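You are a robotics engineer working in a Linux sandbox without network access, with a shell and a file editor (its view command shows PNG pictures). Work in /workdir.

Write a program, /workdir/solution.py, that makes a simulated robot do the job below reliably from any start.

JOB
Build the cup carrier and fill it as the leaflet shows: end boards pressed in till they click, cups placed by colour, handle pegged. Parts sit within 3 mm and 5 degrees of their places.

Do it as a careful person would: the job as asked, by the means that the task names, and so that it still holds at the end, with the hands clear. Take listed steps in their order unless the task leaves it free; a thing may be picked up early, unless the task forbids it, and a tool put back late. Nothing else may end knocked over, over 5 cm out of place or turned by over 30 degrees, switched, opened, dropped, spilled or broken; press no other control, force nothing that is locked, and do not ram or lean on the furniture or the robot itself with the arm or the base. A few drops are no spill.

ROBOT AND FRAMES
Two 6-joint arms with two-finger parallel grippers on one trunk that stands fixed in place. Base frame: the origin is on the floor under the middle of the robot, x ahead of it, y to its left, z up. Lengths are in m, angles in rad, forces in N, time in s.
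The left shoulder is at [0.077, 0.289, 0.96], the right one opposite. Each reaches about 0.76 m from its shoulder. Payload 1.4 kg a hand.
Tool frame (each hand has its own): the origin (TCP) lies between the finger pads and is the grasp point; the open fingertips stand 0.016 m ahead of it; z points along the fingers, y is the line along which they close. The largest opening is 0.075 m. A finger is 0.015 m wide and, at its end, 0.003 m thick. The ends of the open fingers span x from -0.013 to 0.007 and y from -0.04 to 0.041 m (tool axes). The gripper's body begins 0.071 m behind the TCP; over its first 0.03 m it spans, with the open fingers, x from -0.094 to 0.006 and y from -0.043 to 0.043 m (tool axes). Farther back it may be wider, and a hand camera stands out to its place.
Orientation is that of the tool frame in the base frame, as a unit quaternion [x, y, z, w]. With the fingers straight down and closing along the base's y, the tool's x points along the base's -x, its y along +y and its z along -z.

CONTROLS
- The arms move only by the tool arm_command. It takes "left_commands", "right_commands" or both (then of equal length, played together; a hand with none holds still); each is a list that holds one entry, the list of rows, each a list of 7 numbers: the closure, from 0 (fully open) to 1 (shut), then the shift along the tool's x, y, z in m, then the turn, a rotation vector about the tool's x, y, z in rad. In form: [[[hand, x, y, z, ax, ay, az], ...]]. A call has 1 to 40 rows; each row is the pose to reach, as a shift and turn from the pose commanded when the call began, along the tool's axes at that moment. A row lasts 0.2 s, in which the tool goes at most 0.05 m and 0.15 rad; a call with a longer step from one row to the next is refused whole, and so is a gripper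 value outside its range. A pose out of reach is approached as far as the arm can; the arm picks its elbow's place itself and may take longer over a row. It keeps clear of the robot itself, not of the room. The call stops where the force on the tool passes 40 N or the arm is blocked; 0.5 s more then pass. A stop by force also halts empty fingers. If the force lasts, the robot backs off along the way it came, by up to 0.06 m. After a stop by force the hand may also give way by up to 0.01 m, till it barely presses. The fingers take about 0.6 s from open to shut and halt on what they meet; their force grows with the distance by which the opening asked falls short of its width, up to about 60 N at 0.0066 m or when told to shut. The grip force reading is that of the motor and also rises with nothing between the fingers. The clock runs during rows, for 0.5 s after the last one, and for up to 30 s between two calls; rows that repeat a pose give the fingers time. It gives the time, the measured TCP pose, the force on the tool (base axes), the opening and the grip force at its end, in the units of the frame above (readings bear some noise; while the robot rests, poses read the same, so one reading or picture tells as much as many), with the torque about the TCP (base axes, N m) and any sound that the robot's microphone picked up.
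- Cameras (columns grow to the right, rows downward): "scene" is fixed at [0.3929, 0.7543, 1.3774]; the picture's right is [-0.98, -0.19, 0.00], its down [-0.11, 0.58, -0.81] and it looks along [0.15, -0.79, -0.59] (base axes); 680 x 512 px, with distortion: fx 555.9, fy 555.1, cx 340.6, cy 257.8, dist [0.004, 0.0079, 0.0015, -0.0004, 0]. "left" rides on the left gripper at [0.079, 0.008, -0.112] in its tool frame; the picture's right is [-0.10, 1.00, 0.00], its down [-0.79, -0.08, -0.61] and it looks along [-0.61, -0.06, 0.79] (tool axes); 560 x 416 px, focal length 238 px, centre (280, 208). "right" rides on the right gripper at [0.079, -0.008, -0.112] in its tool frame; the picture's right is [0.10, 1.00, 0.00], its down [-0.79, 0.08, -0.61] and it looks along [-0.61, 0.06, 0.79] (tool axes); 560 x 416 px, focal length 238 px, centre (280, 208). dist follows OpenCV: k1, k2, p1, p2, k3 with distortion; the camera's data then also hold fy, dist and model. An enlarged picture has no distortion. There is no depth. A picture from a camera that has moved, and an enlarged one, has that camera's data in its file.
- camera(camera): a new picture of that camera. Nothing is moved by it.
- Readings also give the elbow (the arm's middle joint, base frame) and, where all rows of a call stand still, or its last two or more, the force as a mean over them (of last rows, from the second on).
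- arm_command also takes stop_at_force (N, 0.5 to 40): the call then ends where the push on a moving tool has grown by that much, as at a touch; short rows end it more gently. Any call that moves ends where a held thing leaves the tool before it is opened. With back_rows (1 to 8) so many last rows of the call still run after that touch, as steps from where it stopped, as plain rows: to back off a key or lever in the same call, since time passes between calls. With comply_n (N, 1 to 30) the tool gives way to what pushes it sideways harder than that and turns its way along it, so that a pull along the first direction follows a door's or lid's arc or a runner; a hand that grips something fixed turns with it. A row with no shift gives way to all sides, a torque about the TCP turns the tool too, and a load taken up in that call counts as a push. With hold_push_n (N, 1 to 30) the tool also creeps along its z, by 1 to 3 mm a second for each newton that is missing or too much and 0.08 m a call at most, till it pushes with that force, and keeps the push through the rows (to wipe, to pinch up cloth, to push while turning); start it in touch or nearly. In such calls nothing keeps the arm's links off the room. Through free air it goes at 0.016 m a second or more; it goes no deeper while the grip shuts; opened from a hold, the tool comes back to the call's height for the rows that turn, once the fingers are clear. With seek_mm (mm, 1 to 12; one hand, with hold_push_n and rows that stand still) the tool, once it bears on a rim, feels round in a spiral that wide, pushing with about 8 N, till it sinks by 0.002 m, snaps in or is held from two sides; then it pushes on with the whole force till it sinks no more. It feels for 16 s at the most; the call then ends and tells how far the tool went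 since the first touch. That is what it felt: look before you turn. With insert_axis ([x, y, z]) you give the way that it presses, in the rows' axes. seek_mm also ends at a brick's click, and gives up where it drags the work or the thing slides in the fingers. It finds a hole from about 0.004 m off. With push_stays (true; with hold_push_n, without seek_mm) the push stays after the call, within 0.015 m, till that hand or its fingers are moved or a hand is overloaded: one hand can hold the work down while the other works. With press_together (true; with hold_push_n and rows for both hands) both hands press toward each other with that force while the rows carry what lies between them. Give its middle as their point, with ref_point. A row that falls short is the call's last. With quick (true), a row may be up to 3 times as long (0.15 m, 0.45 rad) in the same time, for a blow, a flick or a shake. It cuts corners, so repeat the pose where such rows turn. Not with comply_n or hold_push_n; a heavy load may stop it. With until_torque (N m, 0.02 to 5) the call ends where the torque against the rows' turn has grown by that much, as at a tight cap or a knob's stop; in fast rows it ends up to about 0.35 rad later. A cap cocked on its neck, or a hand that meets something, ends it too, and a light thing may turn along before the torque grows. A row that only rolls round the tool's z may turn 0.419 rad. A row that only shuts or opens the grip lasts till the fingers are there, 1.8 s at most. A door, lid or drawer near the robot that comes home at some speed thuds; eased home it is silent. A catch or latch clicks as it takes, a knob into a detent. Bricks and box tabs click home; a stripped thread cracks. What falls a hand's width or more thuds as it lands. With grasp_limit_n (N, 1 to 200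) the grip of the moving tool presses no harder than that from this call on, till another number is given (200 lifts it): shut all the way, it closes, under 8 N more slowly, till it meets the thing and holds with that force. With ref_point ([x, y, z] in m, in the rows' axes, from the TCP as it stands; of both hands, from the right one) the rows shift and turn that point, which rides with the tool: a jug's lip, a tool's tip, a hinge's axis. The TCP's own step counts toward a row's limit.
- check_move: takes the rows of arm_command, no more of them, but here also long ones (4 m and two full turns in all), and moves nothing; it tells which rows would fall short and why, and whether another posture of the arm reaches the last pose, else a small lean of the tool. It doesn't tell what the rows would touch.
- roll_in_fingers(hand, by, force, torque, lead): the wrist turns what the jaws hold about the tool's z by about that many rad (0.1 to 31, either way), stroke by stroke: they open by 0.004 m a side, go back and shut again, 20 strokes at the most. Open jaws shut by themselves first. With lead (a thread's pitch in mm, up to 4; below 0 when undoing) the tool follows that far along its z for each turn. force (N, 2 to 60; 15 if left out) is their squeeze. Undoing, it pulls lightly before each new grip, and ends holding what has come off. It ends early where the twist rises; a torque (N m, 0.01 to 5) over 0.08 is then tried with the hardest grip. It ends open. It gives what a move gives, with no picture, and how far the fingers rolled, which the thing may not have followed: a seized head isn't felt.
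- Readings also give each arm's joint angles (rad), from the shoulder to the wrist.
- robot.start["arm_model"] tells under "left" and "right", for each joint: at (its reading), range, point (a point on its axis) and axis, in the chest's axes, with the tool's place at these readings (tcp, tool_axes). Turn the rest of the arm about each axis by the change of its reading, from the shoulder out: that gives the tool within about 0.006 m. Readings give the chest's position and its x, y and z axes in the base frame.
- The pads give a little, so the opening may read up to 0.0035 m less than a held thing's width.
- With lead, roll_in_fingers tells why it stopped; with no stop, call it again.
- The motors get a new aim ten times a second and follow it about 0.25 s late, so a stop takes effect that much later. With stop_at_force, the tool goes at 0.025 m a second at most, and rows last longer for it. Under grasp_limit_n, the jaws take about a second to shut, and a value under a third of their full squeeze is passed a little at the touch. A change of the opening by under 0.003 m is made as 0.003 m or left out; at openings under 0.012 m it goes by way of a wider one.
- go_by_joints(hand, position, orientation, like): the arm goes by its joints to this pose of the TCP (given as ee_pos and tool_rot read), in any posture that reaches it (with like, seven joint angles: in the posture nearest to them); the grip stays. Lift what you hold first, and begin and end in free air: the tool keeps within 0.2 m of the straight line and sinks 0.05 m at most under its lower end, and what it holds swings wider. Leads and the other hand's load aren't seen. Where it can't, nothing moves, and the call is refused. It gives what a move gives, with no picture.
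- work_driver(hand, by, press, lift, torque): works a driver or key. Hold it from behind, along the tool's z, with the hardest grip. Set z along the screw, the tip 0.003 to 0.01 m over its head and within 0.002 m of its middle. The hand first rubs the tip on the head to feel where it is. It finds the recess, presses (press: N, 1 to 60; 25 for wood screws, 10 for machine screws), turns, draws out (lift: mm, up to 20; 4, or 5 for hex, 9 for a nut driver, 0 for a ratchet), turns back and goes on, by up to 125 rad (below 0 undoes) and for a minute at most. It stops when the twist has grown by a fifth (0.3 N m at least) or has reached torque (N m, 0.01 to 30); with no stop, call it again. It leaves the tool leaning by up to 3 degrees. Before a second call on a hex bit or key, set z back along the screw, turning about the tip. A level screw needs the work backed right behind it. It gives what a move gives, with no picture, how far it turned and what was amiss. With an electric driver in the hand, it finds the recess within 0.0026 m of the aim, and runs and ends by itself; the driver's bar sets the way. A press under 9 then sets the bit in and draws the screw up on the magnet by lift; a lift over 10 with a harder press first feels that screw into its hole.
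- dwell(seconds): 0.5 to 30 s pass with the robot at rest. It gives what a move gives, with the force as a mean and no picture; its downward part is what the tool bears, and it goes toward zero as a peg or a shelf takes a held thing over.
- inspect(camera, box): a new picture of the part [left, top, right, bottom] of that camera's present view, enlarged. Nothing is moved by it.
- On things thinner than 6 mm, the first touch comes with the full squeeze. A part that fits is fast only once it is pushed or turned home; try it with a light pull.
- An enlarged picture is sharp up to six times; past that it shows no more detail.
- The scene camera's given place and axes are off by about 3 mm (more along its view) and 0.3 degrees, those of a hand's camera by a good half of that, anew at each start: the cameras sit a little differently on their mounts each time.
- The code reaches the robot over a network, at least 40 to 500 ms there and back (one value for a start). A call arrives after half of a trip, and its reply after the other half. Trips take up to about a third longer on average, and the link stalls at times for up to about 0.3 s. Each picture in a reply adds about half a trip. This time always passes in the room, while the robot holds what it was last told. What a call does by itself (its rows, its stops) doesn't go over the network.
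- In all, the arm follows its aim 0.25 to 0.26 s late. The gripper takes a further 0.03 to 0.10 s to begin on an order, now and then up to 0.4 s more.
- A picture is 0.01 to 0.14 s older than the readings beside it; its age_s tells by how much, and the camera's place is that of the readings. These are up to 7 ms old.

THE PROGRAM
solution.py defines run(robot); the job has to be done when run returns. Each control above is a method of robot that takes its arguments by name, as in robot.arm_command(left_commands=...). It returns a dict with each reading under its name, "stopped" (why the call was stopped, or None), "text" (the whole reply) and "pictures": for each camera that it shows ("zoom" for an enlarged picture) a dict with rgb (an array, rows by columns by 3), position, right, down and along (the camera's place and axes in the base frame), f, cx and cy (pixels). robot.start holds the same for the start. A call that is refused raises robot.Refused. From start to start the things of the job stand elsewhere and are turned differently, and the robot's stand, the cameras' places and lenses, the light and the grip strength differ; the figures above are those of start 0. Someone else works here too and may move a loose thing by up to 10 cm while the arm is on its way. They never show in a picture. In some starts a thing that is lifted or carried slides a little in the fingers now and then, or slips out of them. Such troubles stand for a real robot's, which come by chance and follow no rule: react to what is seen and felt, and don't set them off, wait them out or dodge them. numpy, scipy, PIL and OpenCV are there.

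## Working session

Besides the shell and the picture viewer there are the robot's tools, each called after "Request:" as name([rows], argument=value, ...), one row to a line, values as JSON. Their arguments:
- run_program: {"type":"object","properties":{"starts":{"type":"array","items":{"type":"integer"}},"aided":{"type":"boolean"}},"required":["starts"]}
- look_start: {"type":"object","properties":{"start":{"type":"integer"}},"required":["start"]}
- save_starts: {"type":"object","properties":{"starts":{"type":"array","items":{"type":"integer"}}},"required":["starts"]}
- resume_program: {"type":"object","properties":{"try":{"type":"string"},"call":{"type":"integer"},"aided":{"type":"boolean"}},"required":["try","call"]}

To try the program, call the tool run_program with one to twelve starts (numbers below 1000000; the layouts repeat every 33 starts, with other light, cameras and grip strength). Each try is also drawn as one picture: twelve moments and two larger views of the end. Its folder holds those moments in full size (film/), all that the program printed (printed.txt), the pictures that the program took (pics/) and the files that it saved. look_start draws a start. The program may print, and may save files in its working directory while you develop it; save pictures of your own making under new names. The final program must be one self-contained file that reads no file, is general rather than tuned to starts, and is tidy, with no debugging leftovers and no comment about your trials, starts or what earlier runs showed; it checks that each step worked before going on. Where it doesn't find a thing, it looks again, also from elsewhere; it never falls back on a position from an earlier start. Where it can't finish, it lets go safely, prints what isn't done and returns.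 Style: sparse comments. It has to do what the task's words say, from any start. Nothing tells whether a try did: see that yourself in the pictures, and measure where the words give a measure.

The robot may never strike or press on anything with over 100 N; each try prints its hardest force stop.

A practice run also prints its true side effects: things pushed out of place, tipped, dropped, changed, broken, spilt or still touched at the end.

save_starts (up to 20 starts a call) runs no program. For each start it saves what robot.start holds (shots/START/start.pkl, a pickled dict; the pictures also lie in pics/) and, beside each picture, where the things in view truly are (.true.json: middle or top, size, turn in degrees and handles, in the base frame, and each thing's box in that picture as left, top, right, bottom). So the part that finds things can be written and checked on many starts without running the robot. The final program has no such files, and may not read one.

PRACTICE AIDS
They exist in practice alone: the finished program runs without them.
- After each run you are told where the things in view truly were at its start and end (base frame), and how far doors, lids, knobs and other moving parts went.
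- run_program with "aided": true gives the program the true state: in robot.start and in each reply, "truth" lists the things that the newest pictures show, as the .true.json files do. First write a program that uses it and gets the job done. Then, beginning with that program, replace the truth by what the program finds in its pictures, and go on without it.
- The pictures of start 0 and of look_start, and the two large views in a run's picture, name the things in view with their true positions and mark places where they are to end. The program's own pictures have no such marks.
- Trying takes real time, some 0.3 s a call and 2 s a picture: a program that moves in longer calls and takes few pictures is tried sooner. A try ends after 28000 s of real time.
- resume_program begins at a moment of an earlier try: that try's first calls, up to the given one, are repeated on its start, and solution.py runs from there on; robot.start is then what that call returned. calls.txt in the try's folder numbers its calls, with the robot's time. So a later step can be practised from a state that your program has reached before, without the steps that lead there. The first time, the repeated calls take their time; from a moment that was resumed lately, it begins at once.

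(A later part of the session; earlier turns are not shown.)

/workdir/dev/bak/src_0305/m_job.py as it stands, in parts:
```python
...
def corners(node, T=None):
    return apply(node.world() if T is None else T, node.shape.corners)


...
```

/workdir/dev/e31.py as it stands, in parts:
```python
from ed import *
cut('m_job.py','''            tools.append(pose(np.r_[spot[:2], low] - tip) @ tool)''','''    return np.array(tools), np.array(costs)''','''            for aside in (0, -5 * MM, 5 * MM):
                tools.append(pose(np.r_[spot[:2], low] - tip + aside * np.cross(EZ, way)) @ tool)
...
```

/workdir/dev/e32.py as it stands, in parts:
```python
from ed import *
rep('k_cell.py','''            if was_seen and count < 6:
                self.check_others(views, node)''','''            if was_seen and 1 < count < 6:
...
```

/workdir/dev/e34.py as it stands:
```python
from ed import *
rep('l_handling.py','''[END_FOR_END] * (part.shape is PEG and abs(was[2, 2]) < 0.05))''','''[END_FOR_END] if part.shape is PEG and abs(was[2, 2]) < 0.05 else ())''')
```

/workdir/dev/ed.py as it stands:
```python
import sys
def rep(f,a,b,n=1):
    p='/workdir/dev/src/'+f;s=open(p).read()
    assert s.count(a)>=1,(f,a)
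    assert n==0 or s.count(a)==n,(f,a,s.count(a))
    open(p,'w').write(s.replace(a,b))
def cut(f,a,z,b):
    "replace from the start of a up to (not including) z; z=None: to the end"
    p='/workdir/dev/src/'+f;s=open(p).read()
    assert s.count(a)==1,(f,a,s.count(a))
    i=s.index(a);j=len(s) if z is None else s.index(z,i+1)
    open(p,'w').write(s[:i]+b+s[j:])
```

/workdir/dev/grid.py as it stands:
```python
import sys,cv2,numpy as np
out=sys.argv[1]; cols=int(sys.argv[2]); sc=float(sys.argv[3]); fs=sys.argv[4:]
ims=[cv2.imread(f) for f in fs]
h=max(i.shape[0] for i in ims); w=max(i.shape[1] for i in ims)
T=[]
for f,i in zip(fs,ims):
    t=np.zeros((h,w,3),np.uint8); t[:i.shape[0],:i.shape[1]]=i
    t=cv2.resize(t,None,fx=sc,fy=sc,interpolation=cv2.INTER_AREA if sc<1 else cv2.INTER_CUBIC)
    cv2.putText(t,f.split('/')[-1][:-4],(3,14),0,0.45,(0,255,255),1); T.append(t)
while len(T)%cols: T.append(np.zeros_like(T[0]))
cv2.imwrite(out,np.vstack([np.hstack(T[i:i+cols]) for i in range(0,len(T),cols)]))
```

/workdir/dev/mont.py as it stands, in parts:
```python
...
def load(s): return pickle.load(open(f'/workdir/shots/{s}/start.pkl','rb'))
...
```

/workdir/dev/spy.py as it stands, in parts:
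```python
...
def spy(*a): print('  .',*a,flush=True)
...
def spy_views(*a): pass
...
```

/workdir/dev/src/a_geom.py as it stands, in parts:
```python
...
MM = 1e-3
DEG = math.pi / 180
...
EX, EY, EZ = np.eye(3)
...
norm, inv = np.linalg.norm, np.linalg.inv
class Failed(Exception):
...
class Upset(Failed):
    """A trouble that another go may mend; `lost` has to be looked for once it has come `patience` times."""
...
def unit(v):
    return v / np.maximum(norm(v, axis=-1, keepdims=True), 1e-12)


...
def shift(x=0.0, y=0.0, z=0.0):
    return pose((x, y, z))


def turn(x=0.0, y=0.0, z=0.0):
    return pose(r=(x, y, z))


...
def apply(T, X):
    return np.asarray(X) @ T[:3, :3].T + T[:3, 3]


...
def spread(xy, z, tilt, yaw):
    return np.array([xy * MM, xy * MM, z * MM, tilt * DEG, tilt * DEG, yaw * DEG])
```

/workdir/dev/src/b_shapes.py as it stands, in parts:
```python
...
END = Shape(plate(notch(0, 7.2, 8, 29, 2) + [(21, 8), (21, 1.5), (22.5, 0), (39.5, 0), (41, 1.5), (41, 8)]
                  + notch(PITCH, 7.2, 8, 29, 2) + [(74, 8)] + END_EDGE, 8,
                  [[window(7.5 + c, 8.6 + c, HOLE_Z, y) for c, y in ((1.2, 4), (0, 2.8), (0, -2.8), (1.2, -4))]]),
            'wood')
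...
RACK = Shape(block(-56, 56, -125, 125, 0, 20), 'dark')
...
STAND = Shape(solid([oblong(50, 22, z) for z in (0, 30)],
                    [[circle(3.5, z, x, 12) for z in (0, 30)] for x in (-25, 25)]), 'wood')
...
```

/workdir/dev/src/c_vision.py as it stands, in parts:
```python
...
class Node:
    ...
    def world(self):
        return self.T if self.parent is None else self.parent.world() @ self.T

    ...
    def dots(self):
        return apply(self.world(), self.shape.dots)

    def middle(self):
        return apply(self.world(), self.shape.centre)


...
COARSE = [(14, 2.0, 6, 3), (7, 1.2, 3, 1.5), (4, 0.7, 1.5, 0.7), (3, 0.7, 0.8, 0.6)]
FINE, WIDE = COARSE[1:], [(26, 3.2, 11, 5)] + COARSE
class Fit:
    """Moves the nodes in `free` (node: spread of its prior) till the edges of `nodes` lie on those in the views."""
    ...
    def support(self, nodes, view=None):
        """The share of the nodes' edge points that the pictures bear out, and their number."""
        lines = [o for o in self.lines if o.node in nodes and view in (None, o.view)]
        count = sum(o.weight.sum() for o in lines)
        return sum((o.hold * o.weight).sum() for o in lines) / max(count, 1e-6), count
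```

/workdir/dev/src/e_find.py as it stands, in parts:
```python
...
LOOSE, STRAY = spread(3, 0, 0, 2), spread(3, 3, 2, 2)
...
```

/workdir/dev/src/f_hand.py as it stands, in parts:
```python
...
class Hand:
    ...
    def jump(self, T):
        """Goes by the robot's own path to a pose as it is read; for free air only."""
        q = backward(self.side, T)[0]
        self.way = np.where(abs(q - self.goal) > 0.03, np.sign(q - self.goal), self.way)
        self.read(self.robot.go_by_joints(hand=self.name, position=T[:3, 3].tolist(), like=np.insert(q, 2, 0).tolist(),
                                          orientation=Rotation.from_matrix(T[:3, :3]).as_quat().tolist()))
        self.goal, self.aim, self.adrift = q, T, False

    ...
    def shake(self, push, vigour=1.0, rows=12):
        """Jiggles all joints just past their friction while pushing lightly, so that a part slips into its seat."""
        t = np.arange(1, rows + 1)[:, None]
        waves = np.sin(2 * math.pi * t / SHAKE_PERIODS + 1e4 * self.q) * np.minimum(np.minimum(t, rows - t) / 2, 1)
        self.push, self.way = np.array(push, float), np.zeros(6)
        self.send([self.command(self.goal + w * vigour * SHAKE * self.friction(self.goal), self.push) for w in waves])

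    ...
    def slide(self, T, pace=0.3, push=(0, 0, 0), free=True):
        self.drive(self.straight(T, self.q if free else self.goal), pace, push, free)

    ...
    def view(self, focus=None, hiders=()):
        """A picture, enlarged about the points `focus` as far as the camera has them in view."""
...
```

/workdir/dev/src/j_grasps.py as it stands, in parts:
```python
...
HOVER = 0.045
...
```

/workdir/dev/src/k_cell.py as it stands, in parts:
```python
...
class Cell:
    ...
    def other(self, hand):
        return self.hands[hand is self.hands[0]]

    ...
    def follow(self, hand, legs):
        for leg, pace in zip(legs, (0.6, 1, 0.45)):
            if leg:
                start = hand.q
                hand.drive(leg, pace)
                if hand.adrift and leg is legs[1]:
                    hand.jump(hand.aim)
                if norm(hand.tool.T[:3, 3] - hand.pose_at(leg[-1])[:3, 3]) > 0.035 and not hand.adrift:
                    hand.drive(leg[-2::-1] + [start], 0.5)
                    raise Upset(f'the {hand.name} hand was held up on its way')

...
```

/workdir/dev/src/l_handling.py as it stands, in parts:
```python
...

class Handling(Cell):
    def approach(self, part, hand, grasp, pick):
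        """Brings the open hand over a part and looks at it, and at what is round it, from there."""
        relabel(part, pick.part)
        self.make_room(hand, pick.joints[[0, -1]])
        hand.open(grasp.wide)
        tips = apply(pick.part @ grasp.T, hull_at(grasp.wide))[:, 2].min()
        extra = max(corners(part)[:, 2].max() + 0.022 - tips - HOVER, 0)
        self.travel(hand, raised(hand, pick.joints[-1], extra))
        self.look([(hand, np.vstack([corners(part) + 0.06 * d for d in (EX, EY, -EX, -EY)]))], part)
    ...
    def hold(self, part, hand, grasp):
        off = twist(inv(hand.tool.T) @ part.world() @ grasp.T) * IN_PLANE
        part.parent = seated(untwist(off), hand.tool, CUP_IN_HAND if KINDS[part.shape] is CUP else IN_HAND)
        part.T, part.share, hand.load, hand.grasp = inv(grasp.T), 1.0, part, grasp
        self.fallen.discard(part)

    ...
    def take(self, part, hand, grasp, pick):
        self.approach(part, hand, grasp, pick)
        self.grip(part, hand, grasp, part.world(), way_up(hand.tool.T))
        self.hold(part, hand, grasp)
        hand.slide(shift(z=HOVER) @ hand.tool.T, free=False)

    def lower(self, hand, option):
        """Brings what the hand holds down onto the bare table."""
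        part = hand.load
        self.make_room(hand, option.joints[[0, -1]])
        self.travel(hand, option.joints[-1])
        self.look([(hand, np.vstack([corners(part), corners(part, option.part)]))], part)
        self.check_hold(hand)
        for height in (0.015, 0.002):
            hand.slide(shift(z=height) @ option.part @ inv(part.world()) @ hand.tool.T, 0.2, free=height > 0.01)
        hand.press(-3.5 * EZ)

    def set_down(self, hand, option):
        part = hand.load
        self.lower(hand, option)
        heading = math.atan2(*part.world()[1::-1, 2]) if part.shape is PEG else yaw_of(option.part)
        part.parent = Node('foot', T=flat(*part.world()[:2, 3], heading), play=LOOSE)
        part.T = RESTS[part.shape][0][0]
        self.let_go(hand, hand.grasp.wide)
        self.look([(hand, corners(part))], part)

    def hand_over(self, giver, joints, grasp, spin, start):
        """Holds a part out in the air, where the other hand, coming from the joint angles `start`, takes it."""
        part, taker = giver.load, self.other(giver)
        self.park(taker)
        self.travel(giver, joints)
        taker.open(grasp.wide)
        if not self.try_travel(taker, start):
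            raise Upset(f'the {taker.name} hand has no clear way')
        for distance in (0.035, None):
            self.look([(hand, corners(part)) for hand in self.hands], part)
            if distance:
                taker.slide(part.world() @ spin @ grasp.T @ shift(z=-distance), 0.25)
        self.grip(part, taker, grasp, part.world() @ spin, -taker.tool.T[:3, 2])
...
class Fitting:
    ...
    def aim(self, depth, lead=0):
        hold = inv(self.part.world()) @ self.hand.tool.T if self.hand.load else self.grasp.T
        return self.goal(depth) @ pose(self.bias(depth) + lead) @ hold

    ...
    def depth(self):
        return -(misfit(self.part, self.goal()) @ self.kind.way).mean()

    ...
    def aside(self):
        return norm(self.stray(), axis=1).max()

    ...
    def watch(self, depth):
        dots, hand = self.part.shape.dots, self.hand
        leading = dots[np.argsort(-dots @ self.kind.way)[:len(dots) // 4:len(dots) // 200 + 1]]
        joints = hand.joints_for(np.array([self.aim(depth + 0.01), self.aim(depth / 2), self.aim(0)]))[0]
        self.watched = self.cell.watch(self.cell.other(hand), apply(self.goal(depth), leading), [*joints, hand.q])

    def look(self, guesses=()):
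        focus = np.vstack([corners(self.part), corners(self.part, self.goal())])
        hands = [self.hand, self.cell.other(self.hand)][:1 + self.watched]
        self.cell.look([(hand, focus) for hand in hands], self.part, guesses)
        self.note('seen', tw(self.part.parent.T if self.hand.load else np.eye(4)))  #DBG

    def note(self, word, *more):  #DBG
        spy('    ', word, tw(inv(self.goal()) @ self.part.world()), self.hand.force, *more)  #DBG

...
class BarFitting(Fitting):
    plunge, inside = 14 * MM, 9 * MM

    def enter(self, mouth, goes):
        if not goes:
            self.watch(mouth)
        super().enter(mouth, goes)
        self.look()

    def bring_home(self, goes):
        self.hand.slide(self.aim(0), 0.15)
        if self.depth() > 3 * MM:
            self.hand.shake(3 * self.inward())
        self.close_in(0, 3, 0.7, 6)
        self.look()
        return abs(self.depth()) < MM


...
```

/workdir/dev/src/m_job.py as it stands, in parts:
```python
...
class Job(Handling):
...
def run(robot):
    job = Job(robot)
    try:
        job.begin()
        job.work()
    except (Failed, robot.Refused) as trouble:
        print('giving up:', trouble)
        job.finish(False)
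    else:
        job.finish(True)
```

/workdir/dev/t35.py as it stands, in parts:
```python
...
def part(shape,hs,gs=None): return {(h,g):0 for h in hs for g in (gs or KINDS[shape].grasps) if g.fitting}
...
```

View /workdir/dev/v/a.png

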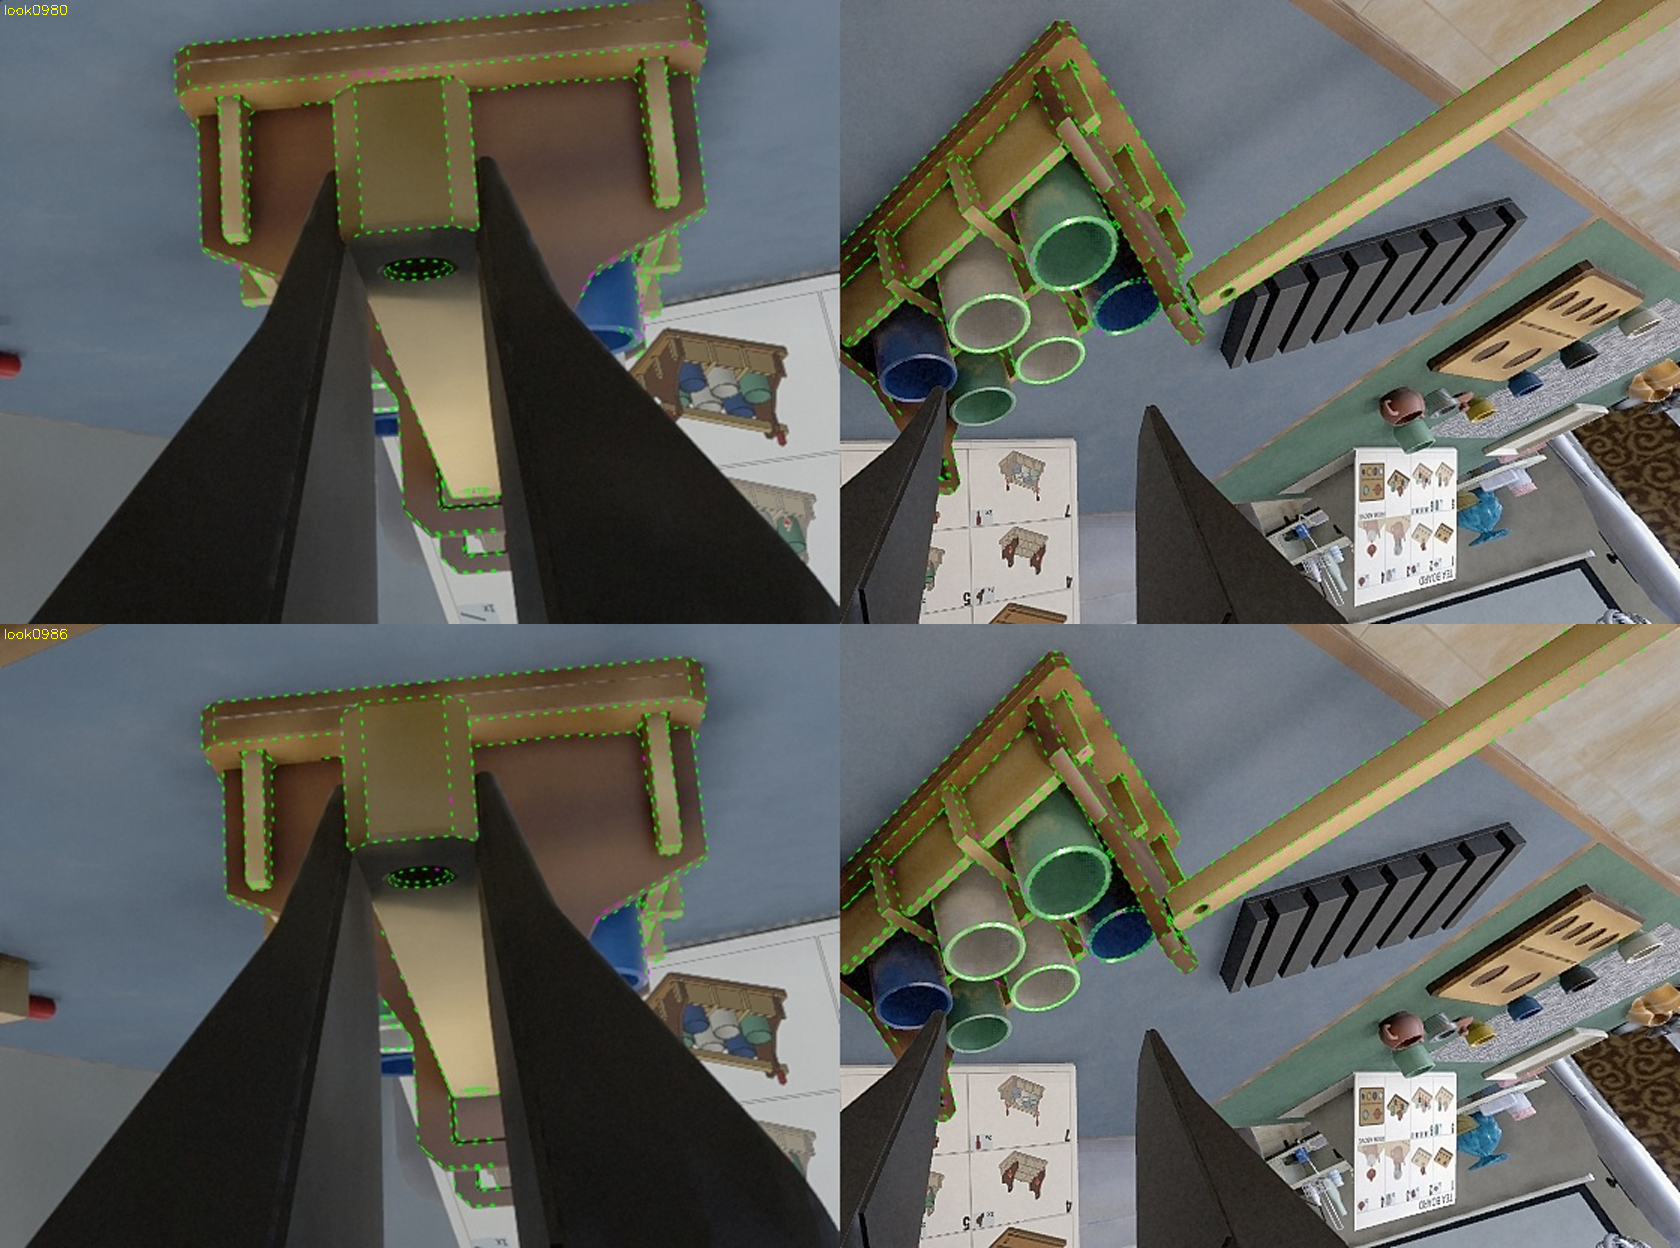

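```bash
cd /workdir/runs; awk '/PLAN handle bar/{f=1} f' 036_start100/log.txt | grep -v -E "travel|watch|checkpoint| look " | cut -c1-150 | head -75; echo; awk '/PLAN handle bar/{f=1} f' 034_start80/log.txt | grep -v -E "travel|watch|checkpoint| look " | cut -c1-150 | head -44
```

```text
668 1150s PLAN handle bar right False 8.1 [  0.8   0.   10.5   0.  180.    0. ] 0.022499995154673047 0.022500000000000075 [0.0634 0.7779 1.7174 0.6204
678 1169s at [ 0.7  0.2 -0.7 -0.1 -0.1 -0.1]
679 1171s shut 0.0129 [-0.   1.9 -1.  -0.4 -0.1 -0.1]
691 1192s PLAN handle bar right True 5.0 [-108.8    0.    10.5  180.    -0.     0. ] 0.022500000310985202 0.005267891207785159 [ 0.7479  0.7424  1.245
699 1202s at [-0.1  1.1 -2.4 -0.2 -0.2 -0.1]
700 1204s shut 0.0131 [-0.3  1.5 -2.1 -0.2 -0.2 -0.2]
708 1232s      seen [-242.6    1.5    4.5   -0.3   -1.     0.4] [ 0.6 -0.4  0. ] [ 1.3  0.5  1.7 -0.6  1.5 -0. ]
711 1238s      seen [-225.8   -0.1   -2.6   -0.4   -0.4    0.3] [ 0.7  1.6 -0.7] [ 1.1  0.6  1.9 -0.6  1.8 -0.1]
712 1240s      again [-223.7   -0.7   -2.4   -0.2   -0.2   -0. ] [0.7 1.8 0.1]
713 1241s      again [-224.3   -0.9   -0.1   -0.1   -0.1    0.1] [ 0.6 -0.1 -1.1]
714 1243s      in [-219.6    0.3    0.6    0.7    1.7    0.4] [-3.9  0.3  1.2]
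715 1246s      shaken [-212.9    2.1    0.3    0.6    2.1    0.1] [-3.2  3.   0.7]
717 1246s      seen [-215.1   -0.2    1.7    0.5    1.3    0.4] [-3.2  3.   0.7] [ 0.9  0.7  2.  -0.7  2.6  0.2]
720 1248s      seen [-223.2   -0.8    0.5    0.1    0.8   -0.1] [ 0.2  0.4 -0.1] [ 1.1  0.6  1.7 -0.8  2.5  0.2]
721 1250s      again [-223.4   -1.1   -0.    -0.1    0.6   -0. ] [-1.  -1.1 -1.9]
722 1251s      again [-224.4    1.9   -0.1    0.2    0.4   -0.3] [-0.6 -3.  -0.8]
723 1253s      in [-216.7   -1.2   -2.6   -0.     0.7    0.3] [-1.9  2.2  0.5]
724 1256s      shaken [-208.7    1.2   -2.8    0.2    0.7    0.1] [-1.5  3.2  0.1]
726 1256s      seen [-211.2    0.8   -2.     0.2    0.4    0.3] [-1.5  3.2  0.1] [ 1.2  0.6  1.5 -0.8  2.8  0.2]
729 1258s      seen [-224.7   -0.4   -1.5   -0.1   -0.1    0.1] [-0.8 -1.9 -0.5] [ 0.8  0.7  2.  -0.7  3.1  0.1]
730 1261s      in [-213.2    0.5   -1.1    0.     0.4    0.5] [-0.5  3.4  0.2]
731 1264s      shaken [-211.7    0.1   -1.8    0.     0.7    0.3] [-3.   0.3 -0.7]
733 1264s      seen [-211.8    0.1   -0.5   -0.1    0.3    0.2] [-3.   0.3 -0.7] [ 1.   0.6  1.5 -0.8  3.5  0.3]
736 1266s      seen [-225.4    0.2   -0.2   -0.3    0.2    0. ] [-0.4 -2.2 -0.3] [ 1.1  0.6  1.4 -0.8  3.4  0.3]
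737 1268s      in [-213.7   -0.2   -1.4    0.1    0.5    0.2] [-1.3  1.7  0.4]
738 1271s      shaken [-211.2   -0.5   -0.8    0.     1.1   -0.1] [-2.1  0.1 -1.8]
740 1271s      seen [-211.6   -0.2   -0.5    0.1    0.9    0.1] [-2.1  0.1 -1.8] [ 0.9  0.6  1.5 -0.7  3.6  0.1]
743 1273s      seen [-224.7   -0.    -0.6   -0.1    0.    -0.3] [ 0.1 -1.9 -0.6] [ 0.9  0.7  1.6 -0.7  3.7  0.1]
744 1276s      in [-213.4   -0.6   -0.7    0.2    0.2    0.4] [-1.4  2.8  0.2]
745 1279s      shaken [-211.6   -0.7   -4.8    0.1    0.9    0.3] [-3.3  1.1 -0.3]
747 1279s      seen [-211.9   -0.7   -1.4    0.1   -0.8    0.2] [-3.3  1.1 -0.3] [ 0.5  0.7  1.4 -0.8  5.3  0.2]
750 1281s      seen [-222.7   -0.9   -0.6    0.1   -0.1   -0.2] [-1.6 -3.3 -1.2] [ 0.6  0.6  1.2 -0.8  5.2  0.2]
751 1284s      in [-212.8   -0.1    0.3    0.1    0.2    0.4] [-1.4  1.8  0.6]
752 1287s      shaken [-211.6    0.6   -2.9    0.2    1.7   -0. ] [-1.6  2.6  0.3]
754 1287s      seen [-211.7    1.    -1.4    0.3    1.     0. ] [-1.6  2.6  0.3] [ 0.6  0.6  1.  -0.7  5.9  0.2]
757 1288s      seen [-223.4    0.6    0.6   -0.    -0.1   -0. ] [-0.1 -1.8 -0.4] [ 0.7  0.6  0.8 -0.8  5.8  0.2]
758 1291s      in [-212.8    0.4   -0.4   -0.     0.3    0.6] [-1.2  2.2  0.6]
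759 1294s      shaken [-211.1    2.3   -0.2    0.4    0.7    0.6] [-2.9  1.3 -0.7]
761 1294s      seen [-211.2    2.5    0.8    0.5    0.3    0.7] [-2.9  1.3 -0.7] [ 0.7  0.5  0.7 -0.7  6.3  0.1]
764 1296s      seen [-224.9   -0.5    0.6   -0.    -0.3    0.4] [ 0.2 -0.8 -1. ] [ 0.4  0.6  1.  -0.7  6.6  0. ]
765 1298s      again [-224.8    0.2    0.5    0.1   -0.2    0.3] [-1.  -2.  -1.5]
766 1299s      in [-212.7    0.8   -0.4    0.     0.2    0.4] [-2.   2.7  0.9]
767 1302s      shaken [-211.6    0.7   -2.5    0.1    1.6    0.1] [-2.   2.3 -0.3]
769 1302s      seen [-211.2    0.6    0.1    0.1    0.6   -0.1] [-2.   2.3 -0.3] [ 0.6  0.5  0.3 -0.8  7.6  0.2]
770 1305s UPSET the handle bar does not go in
770 1305s PLAN handle bar right True 5.2 [-108.8    0.    10.5  180.    -0.     0. ] None 0.004790414984361383 [ 0.7232  0.7322  1.2579  1.1237  1.578
774 1314s      seen [-241.8   -5.6   -1.1    0.1    0.1   -0.1] [-0.4 -1.2 -0.3] [ 0.3  0.6  0.9 -0.8  8.   0.2]
777 1317s      seen [-224.1   -1.3   -0.3   -0.1    0.     0.2] [-1.  -2.  -1.2] [ 0.5  0.5  0.5 -0.8  7.8  0.2]
778 1320s      in [-214.4    0.8   -0.9    0.1    0.5    0. ] [-1.9  2.9  0.9]
779 1322s      shaken [-196.8   -1.2   -0.2   -0.2   -1.    -0.7] [-0.1  0.6  0.4]
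781 1322s      seen [-197.2   -2.6   -0.8   -0.2   -0.4   -0.7] [-0.1  0.6  0.4] [ 0.6  0.5  0.6 -0.7  7.2  0.2]
785 1328s      seen [-185.4   -3.1   -3.3   -0.8   -0.7   -0.5] [-0.5  0.5 -1.1] [ 0.2  0.6  1.1 -0.8  7.5  0.1]
786 1330s      again [-184.7   -2.8   -1.7   -0.7   -0.5   -0.4] [ 0.3  0.5 -1.4]
787 1331s      again [-184.4   -3.    -0.6   -0.5   -0.2   -0.4] [ 0.5  1.9 -0.6]
788 1333s      in [-166.9   -3.    -0.4   -0.6    0.2   -0.2] [ 1.   1.  -1.2]
790 1333s      seen [-166.6   -4.5   -1.4   -0.8    0.5   -0.4] [ 1.   1.  -1.2] [ 0.4  0.5  0.9 -0.9  7.2  0.3]
793 1341s      seen [-47.7  -0.6  -1.2  -0.2   1.4  -0.1] [-2.6 -2.6 -2.3] [-0.2  0.9  1.5 -0.7  7.2 -0. ]
794 1343s      again [-39.1  -0.1  -0.3  -0.3   0.4   0.5] [-1.1 -0.8 -1.1]
795 1344s      again [-39.3   0.1  -0.2  -0.2   0.3   0.2] [ 0.1  0.4 -0.8]
796 1346s      in [-20.1  -0.9  -0.7   0.1   0.4  -0.1] [-2.9 -2.1 -2.8]
798 1346s      seen [-19.9   0.4   0.1   0.    0.3   0. ] [-2.9 -2.1 -2.8] [ 0.3  0.7  0.5 -0.5  7.2  0.1]
800 1350s      again [ 0.2 -0.1 -0.1 -0.   0.2 -0. ] [-3.  -1.2 -1.8]
802 1350s      seen [-0.3 -0.   0.1 -0.3  0.5 -0.3] [-3.  -1.2 -1.8] [ 0.3  0.2 -0.8 -0.5  6.5  0.5]
807 1355s      seen [-0.2  0.1 -0.9 -0.2  0.  -0.2] [1.6 1.  0.4] [0. 0. 0. 0. 0. 0.]
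807 1355s SITS handle bar 0.0010603311633410571
807 1355s PLAN peg right True 8.1 [-11.4   0.   20.9   0.  102.    0. ] 0.021462733283425295 0.007906383175598324 [0.9853 0.8719 1.3089 1.1229 2.9376 
813 1376s Traceback (most recent call last):
  File "solution.py", line 2903, in run
    else: _run(PX)
          ~~~~^^^^
  File "solution.py", line 2816, in run
    job.work()
    ~~~~~~~~^^
  File "solution.py", line 2757, in work
    if self.proceed():

802 1861s PLAN handle bar right False 8.5 [-10.1   0.   10.7   0.  138.    0. ] 0.022499998213040273 0.022500000000000187 [ 0.5318  0.5743  2.3248 -0.
810 1879s at [-0.5 -0.5 -0.2  0.2  0.1 -0.3]
811 1881s shut 0.0128 [-0.6 -0.3 -0.1  0.2  0.1 -0.2]
813 1888s    reply right stopped in row 7 (right hand): the held thing left the tool; the commanded pose is now the measured one
813 1888s UPSET the handle bar slipped out of the right hand
817 1894s again handle bar 1 0.55 [ 0.5997 -0.2483  0.738 ]
820 1901s again handle bar 2 0.69 [ 0.6006 -0.2476  0.738 ]
820 1901s PLAN handle bar right False 7.8 [ -7.4   0.   11.6   0.  150.    0. ] 0.022500000056010383 0.022500000000000075 [ 0.5158  0.6088  2.0926 -0.
828 1918s at [ 0.5  0.7  0.3 -0.4  0.2  0.3]
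829 1920s shut 0.0149 [-0.3 -0.8 -0.2 -0.   0.1  0.2]
841 1948s PLAN handle bar left True 5.9 [-108.8    0.    10.5  180.    -0.     0. ] 0.02250000284994036 0.005105813469897241 [ 0.7712  0.6008  1.4738 
852 1978s at [-1.6  0.4  0.3  0.1  0.1  0.1]
853 1981s shut 0.0 [-1.4  0.3  0.4  0.1  0.1 -0. ]
856 1987s UPSET the handle bar was missed
856 1987s PLAN handle bar left True 6.4 [-108.8    0.    10.5  180.    -0.     0. ] 0.02250000562353638 0.005267891207853315 [ 0.7611  0.5811  1.438  
864 1999s at [-0.5  1.6 -3.5 -0.5  0.2  0.1]
865 2001s shut 0.0 [-0.5  1.5 -3.4 -0.5  0.2  0.1]
868 2007s UPSET the handle bar was missed
872 2021s again handle bar 1 0.61 [ 0.4223 -0.1098  0.738 ]
874 2028s again handle bar 2 0.65 [ 0.4282 -0.1     0.738 ]
876 2036s again handle bar 3 0.63 [ 0.4285 -0.0975  0.738 ]
876 2036s fallen [54.6 53.6 53.5 53.2 53.1 53.  53.  52.9 52.8 52.7]
876 2036s combed 0.78 [430.1 -98.2 736.2 -78.9 -14.   16.1]
879 2048s again handle bar 4 0.61 [ 0.4309 -0.0964  0.738 ]
882 2057s again handle bar 5 0.65 [ 0.4332 -0.0977  0.738 ]
882 2057s fallen [92.1 91.7 91.6 91.5 91.2 91.1 90.9 90.7 90.6 90.6]
882 2057s combed 0.84 [432.  -97.5 739.1 -96.1 -16.9  14.8]
882 2057s SALVAGE handle bar 4.8756788861250175 ('right', array([ -0. , -11. ,   0. ,   0. , 127.3, 127.3]), 0.00651167574674449, 3.1613931718393036)
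882 2057s nudge 45 0.035 5.8 right
882 2057s nudge 45 0.07 8.4 right
882 2057s nudge 90 0.035 6.9 right
882 2057s nudge 135 0.035 5.8 right
882 2057s nudge 135 0.07 7.4 right
882 2057s nudge 225 0.035 5.8 right
882 2057s nudge 225 0.07 6.3 right
882 2057s nudge 270 0.035 5.6 right
882 2057s nudge 270 0.07 6.1 right
882 2057s nudge 315 0.035 5.7 right
882 2057s nudge 315 0.07 6.7 right
890 2108s again handle bar 1 0.51 [ 0.4265 -0.1244  0.738 ]
892 2115s again handle bar 2 0.55 [ 0.4371 -0.121   0.738 ]
895 2127s again handle bar 3 0.58 [ 0.4384 -0.1207  0.738 ]
895 2127s fallen [95.9 94.7 94.4 93.8 93.4 93.1 92.8 92.6 91.8 91.3]
895 2127s combed 0.76 [ 439.8 -120.9  737.    89.1   14.7   14.7]
```

```bash
cd /workdir/dev; grep -n "jump(" src/*.py; cat > e35.py <<'E'
from ed import *
rep('l_handling.py','''        self.hold(part, hand, grasp)
        hand.slide(shift(z=HOVER) @ hand.tool.T, free=False)

''','''        self.hold(part, hand, grasp)
        holders = [n for n in self.things if n.shape in (RACK, STAND) and stands_in(part, n)]
        if holders:
            self.draw_out(hand, holders[0])
        else:
            hand.slide(shift(z=HOVER) @ hand.tool.T, free=False)

    def draw_out(self, hand, holder):
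        """A part that leans outward jams in its holder, so it is set upright, or else leaned the other way."""
        T, tool = hand.load.world(), hand.tool.T
        inward = unit((holder.middle() - T[:3, 3]) * [1, 1, 0])
        for lean in (0, 2, 4):
            tilt = np.cross(T[:3, 2], EZ + lean * DEG * inward) @ T[:3, :3]
            if norm(tilt) > DEG:
                hand.slide(T @ turn(*tilt) @ inv(T) @ tool, 0.2)
            hand.slide(shift(z=HOVER) @ hand.tool.T, free=False)
            if not self.came_along(hand, holder):
                return
            hand.slide(tool, 0.2)
        raise Upset(f'the {hand.load.name} is stuck in the {holder.name}', hand.load)

    def came_along(self, hand, holder):
        """Whether the holder shows better lifted than where it stood."""
        views, foot = [hand.view(corners(holder), self.other(hand).body)], holder.parent
        was, shares = foot.T, []
        for height, play in ((0, LOOSE), (HOVER, spread(4, 8, 5, 2)), (HOVER - 0.015, spread(4, 8, 5, 2))):
            foot.T = shift(z=height) @ was
            fit = Fit(views, [holder], self.things, {foot: play}, WIDE if height else COARSE)
            shares.append(fit.support([holder])[0] * (not height or foot.T[2, 3] > was[2, 3] + 0.015))
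        foot.T = was
        spy('along', holder.name, np.round(shares, 2))  #DBG
        spy_views(views, [holder], self.things)  #DBG
        return max(shares[1:]) > max(0.5, shares[0] + 0.15)

''')
rep('l_handling.py','''class Handling(Cell):
''','''def stands_in(part, holder):
    X = apply(inv(holder.world()), part.dots())
    return part.world()[2, 2] > 0.99 and ((X > holder.shape.lo) & (X < holder.shape.hi - 5 * MM)).all(1).any()


class Handling(Cell):
''')
rep('l_handling.py','''    plunge, inside = 14 * MM, 9 * MM

    def enter(self, mouth, goes):
        if not goes:
            self.watch(mouth)
        super().enter(mouth, goes)
        self.look()
''','''    plunge, inside, rise = 14 * MM, 9 * MM, 0.0

    def bias(self, depth):
        """A tip that meets the first board slides down it, so it had better come high than low."""
        return EZ * self.rise * (depth > self.kind.mouths[0] - 3 * MM)

    def enter(self, mouth, goes):
        if not goes:
            self.watch(mouth)
        if goes % 4 and self.depth() < mouth - 3 * MM and self.aside() < 3.5 * MM:
            self.hand.slide(self.aim(mouth - self.plunge), 0.15, free=False)
            self.hand.shake((2.5 + goes % 4) * self.inward(), 1.2)
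            self.note('on')  #DBG
        else:
            self.rise = (0.7, 2.5, 4, 1.5)[goes % 4] * MM
            super().enter(mouth, goes)
        self.look()
''')
rep('k_cell.py','''                    hand.jump(hand.aim)
''','''                    with contextlib.suppress(hand.robot.Refused):
                        hand.jump(hand.aim)
''')
rep('m_job.py','''    except (Failed, robot.Refused) as trouble:
        print('giving up:', trouble)
''','''    except Exception as trouble:
        spy(__import__('traceback').format_exc())  #DBG
        print('giving up:', trouble)
''')
E
python e35.py; python build.py /workdir/runs/036_start106/ck0232.pkl; cat build.py
```

```text
src/f_hand.py:82:    def jump(self, T):
src/g_survey.py:48:        hand.jump(stance(hand, PARKED))
src/g_survey.py:51:            hand.jump(stance(hand, numbers))
src/g_survey.py:53:        hand.jump(stance(hand, PARKED))
src/k_cell.py:68:                    hand.jump(hand.aim)
2958 lines
import glob,sys
src=[open(f).read().strip('\n') for f in sorted(glob.glob('/workdir/dev/src/*.py'))]
text='\n\n\n'.join(src)+'\n'
if 'final' in sys.argv:
    text=''.join(l for l in text.splitlines(True) if '#DBG' not in l)
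else:
    r=[a for a in sys.argv[1:] if a.endswith('.pkl')]
    text+=f'\nRESUME={r[0] if r else None!r}\n'+open('/workdir/dev/spy.py').read()+open('/workdir/dev/live.py').read()+''.join(open(a).read() for a in sys.argv[1:] if a.endswith('.py'))
compile(text,'solution.py','exec')
open('/workdir/solution.py','w').write(text);print(len(text.splitlines()),'lines')
```

```bash
cd /workdir/dev; cat > exp41.py <<'E'
_draw=Handling.draw_out
def _d(self,hand,holder):
    tool=hand.tool.T
    hand.slide(shift(z=HOVER)@tool,free=False)
    if self.came_along(hand,holder):
        spy('CAME ALONG');hand.slide(tool,0.2);_draw(self,hand,holder)
Handling.draw_out=_d
_put=Job.put
def _p(self,*a):
    _put(self,*a);raise Failed('enough')
Job.put=_p
E
python build.py /workdir/runs/036_start106/ck0232.pkl exp41.py
```

```text
2969 lines
```

Request:
resume_program(try="036_start106", call=232, aided=true)

```text
start 106: the program ran to its end; ended at 808 s after 125 calls; force stops 0; side effects: none; picture: runs/037_start106/film.png
truly, at the start (base frame, m): carrier base middle [0.473, -0.019, 0.737], turned 97.0 degrees; long slat middle [0.453, 0.28, 0.761], turned 18.0 degrees; long slat middle [0.464, 0.245, 0.761], turned 18.0 degrees; long slat middle [0.475, 0.211, 0.761], turned 18.0 degrees; cross slat middle [0.431, 0.348, 0.757], turned -72.0 degrees; cross slat middle [0.442, 0.314, 0.757], turned -72.0 degrees; tall tea cup middle [0.333, -0.156, 0.766], turned 19.0 degrees; tall tea cup middle [0.376, -0.232, 0.766], turned 14.0 degrees; tall tea cup middle [0.284, -0.269, 0.766], turned -158.0 degrees; tall tea cup middle [0.537, -0.205, 0.766], turned 12.0 degrees; tall tea cup middle [0.468, -0.21, 0.766], turned -1.0 degrees; tall tea cup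 middle [0.512, -0.295, 0.766], turned 30.0 degrees; handle bar middle [0.71, -0.327, 0.738], turned -15.0 degrees; handle peg middle [0.392, -0.33, 0.737], turned 163.0 degrees; handle peg middle [0.44, -0.422, 0.761], turned 4.0 degrees; end board middle [0.408, 0.417, 0.805], turned -72.0 degrees
truly, at the end (base frame, m): carrier base middle [0.372, 0.007, 0.737], turned 97.0 degrees; long slat middle [0.31, 0.0, 0.761], turned -83.0 degrees; long slat middle [0.433, 0.015, 0.761], turned -83.0 degrees; long slat middle [0.372, 0.007, 0.761], turned -83.0 degrees; cross slat middle [0.376, -0.024, 0.765], turned -83.0 degrees; cross slat middle [0.367, 0.038, 0.765], turned -83.0 degrees; tall tea cup middle [0.333, -0.156, 0.766], turned 19.0 degrees; tall tea cup middle [0.376, -0.232, 0.766], turned 14.0 degrees; tall tea cup middle [0.284, -0.269, 0.766], turned -158.0 degrees; tall tea cup middle [0.537, -0.205, 0.766], turned 12.0 degrees; tall tea cup middle [0.468, -0.21, 0.766], turned -1.0 degrees; tall tea cup middle [0.512, -0.295, 0.766], turned 30.0 degrees; handle bar middle [0.71, -0.327, 0.738], turned -15.0 degrees; handle peg middle [0.392, -0.33, 0.737], turned 163.0 degrees; handle peg middle [0.44, -0.422, 0.761], turned 4.0 degrees; end board middle [0.376, 0.468, 0.827], turned -82.0 degrees
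the base is not where it was
the base is not where it was
the base is not where it was
the base is not where it was
the base is not where it was
the base is not where it was
the base is not where it was
giving up: the base is not where it was, time and again
not put in: end board, end board, green cup, green cup, blue cup, blue cup, white cup, white cup, handle bar, peg, peg
```

```bash
cd /workdir/dev; head -30 ../runs/037_start106/log.txt | cut -c1-200; ls ../runs/037_start106/*.jpg | head -5; python grid.py v/a.png 2 1.4 $(ls ../runs/037_start106/look*.jpg | sed -n 3,4p)
```

```text
232 0s checkpoint
232 0s PLAN end board left True 2.3 [ -3.2   0.  112.    0.  180.    0. ] 0.009641055259877655 0.03 [0.5461 0.6116 1.5586 1.0108 1.6353 0.6098]
233 413s travel left [0, 2, 1]
236 421s look [1.4] [0.77] 15 [-0.9  2.3  0.4 -0.8  0.3 -0. ] [0.79, 1.05, 1.1] 0.66 [0.66]
238 423s look [1.7] [0.8] 12 [-0.2  0.3 -1.7 -0.2 -0.  -0. ] [1.16, 1.15, 1.14] 0.72 [0.72]
240 427s at [-0.8 -1.  -0.3  0.1 -0.2  0.1]
241 429s shut 0.0074 [-0.3 -1.2  0.2 -0.2 -0.  -0. ]
243 431s along rack [0.63 0.66 0.75]
243 431s travel left [5, 2, 1]
246 443s watch 1.7 2253 [-0.033   0.2747 -0.116 ]
246 443s travel right [0, 1, 0]
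249 446s look [1.4, 1.6] [0.51, 0.29] 11 [ 0.8 -1.4  0.8  0.1  0.2 -0.1] [-1.9 -2.2 -1.7  0.2 -0.2 -0.1] [0.77, 0.77, 0.75, 0.78] 0.76 [0.86, 0.66]
249 446s UPSET the base is not where it was
249 446s checkpoint
250 446s again base 1 0.0 [ 0.3813 -0.004   0.737 ]
250 446s travel right [0, 1, 0]
252 452s again base 2 0.05 [ 0.3816 -0.0062  0.737 ]
252 452s travel left [1, 2, 2]
255 464s travel right [0, 1, 0]
257 469s again base 3 0.4 [ 0.3822 -0.0035  0.737 ]
257 469s travel right [0, 1, 0]
259 477s again base 4 0.5 [ 0.3828 -0.0034  0.737 ]
259 477s PLAN end board left True 0.5 [ -3.2   0.  112.    0.  180.    0. ] None 0.03 [0.5445 0.6107 1.5627 0.9995 1.6305 0.6073]
259 477s travel left [1, 2, 2]
262 492s watch 2.0 1850 [-0.0392  0.2739 -0.116 ]
262 492s travel right [0, 1, 0]
265 501s look [1.4, 1.6] [0.51, 0.29] 13 [ 0.9  0.7  1.6  0.2 -0.1 -0. ] [-0.3  0.1 -0.3 -0.5 -0.1  0.3] [0.77, 0.76, 0.75, 0.77] 0.76 [0.85, 0.66]
265 501s UPSET the base is not where it was
265 501s checkpoint
265 501s travel right [0, 1, 0]
../runs/037_start106/look0236.jpg
../runs/037_start106/look0238.jpg
../runs/037_start106/look0243.jpg
../runs/037_start106/look0249.jpg
../runs/037_start106/look0250.jpg
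```

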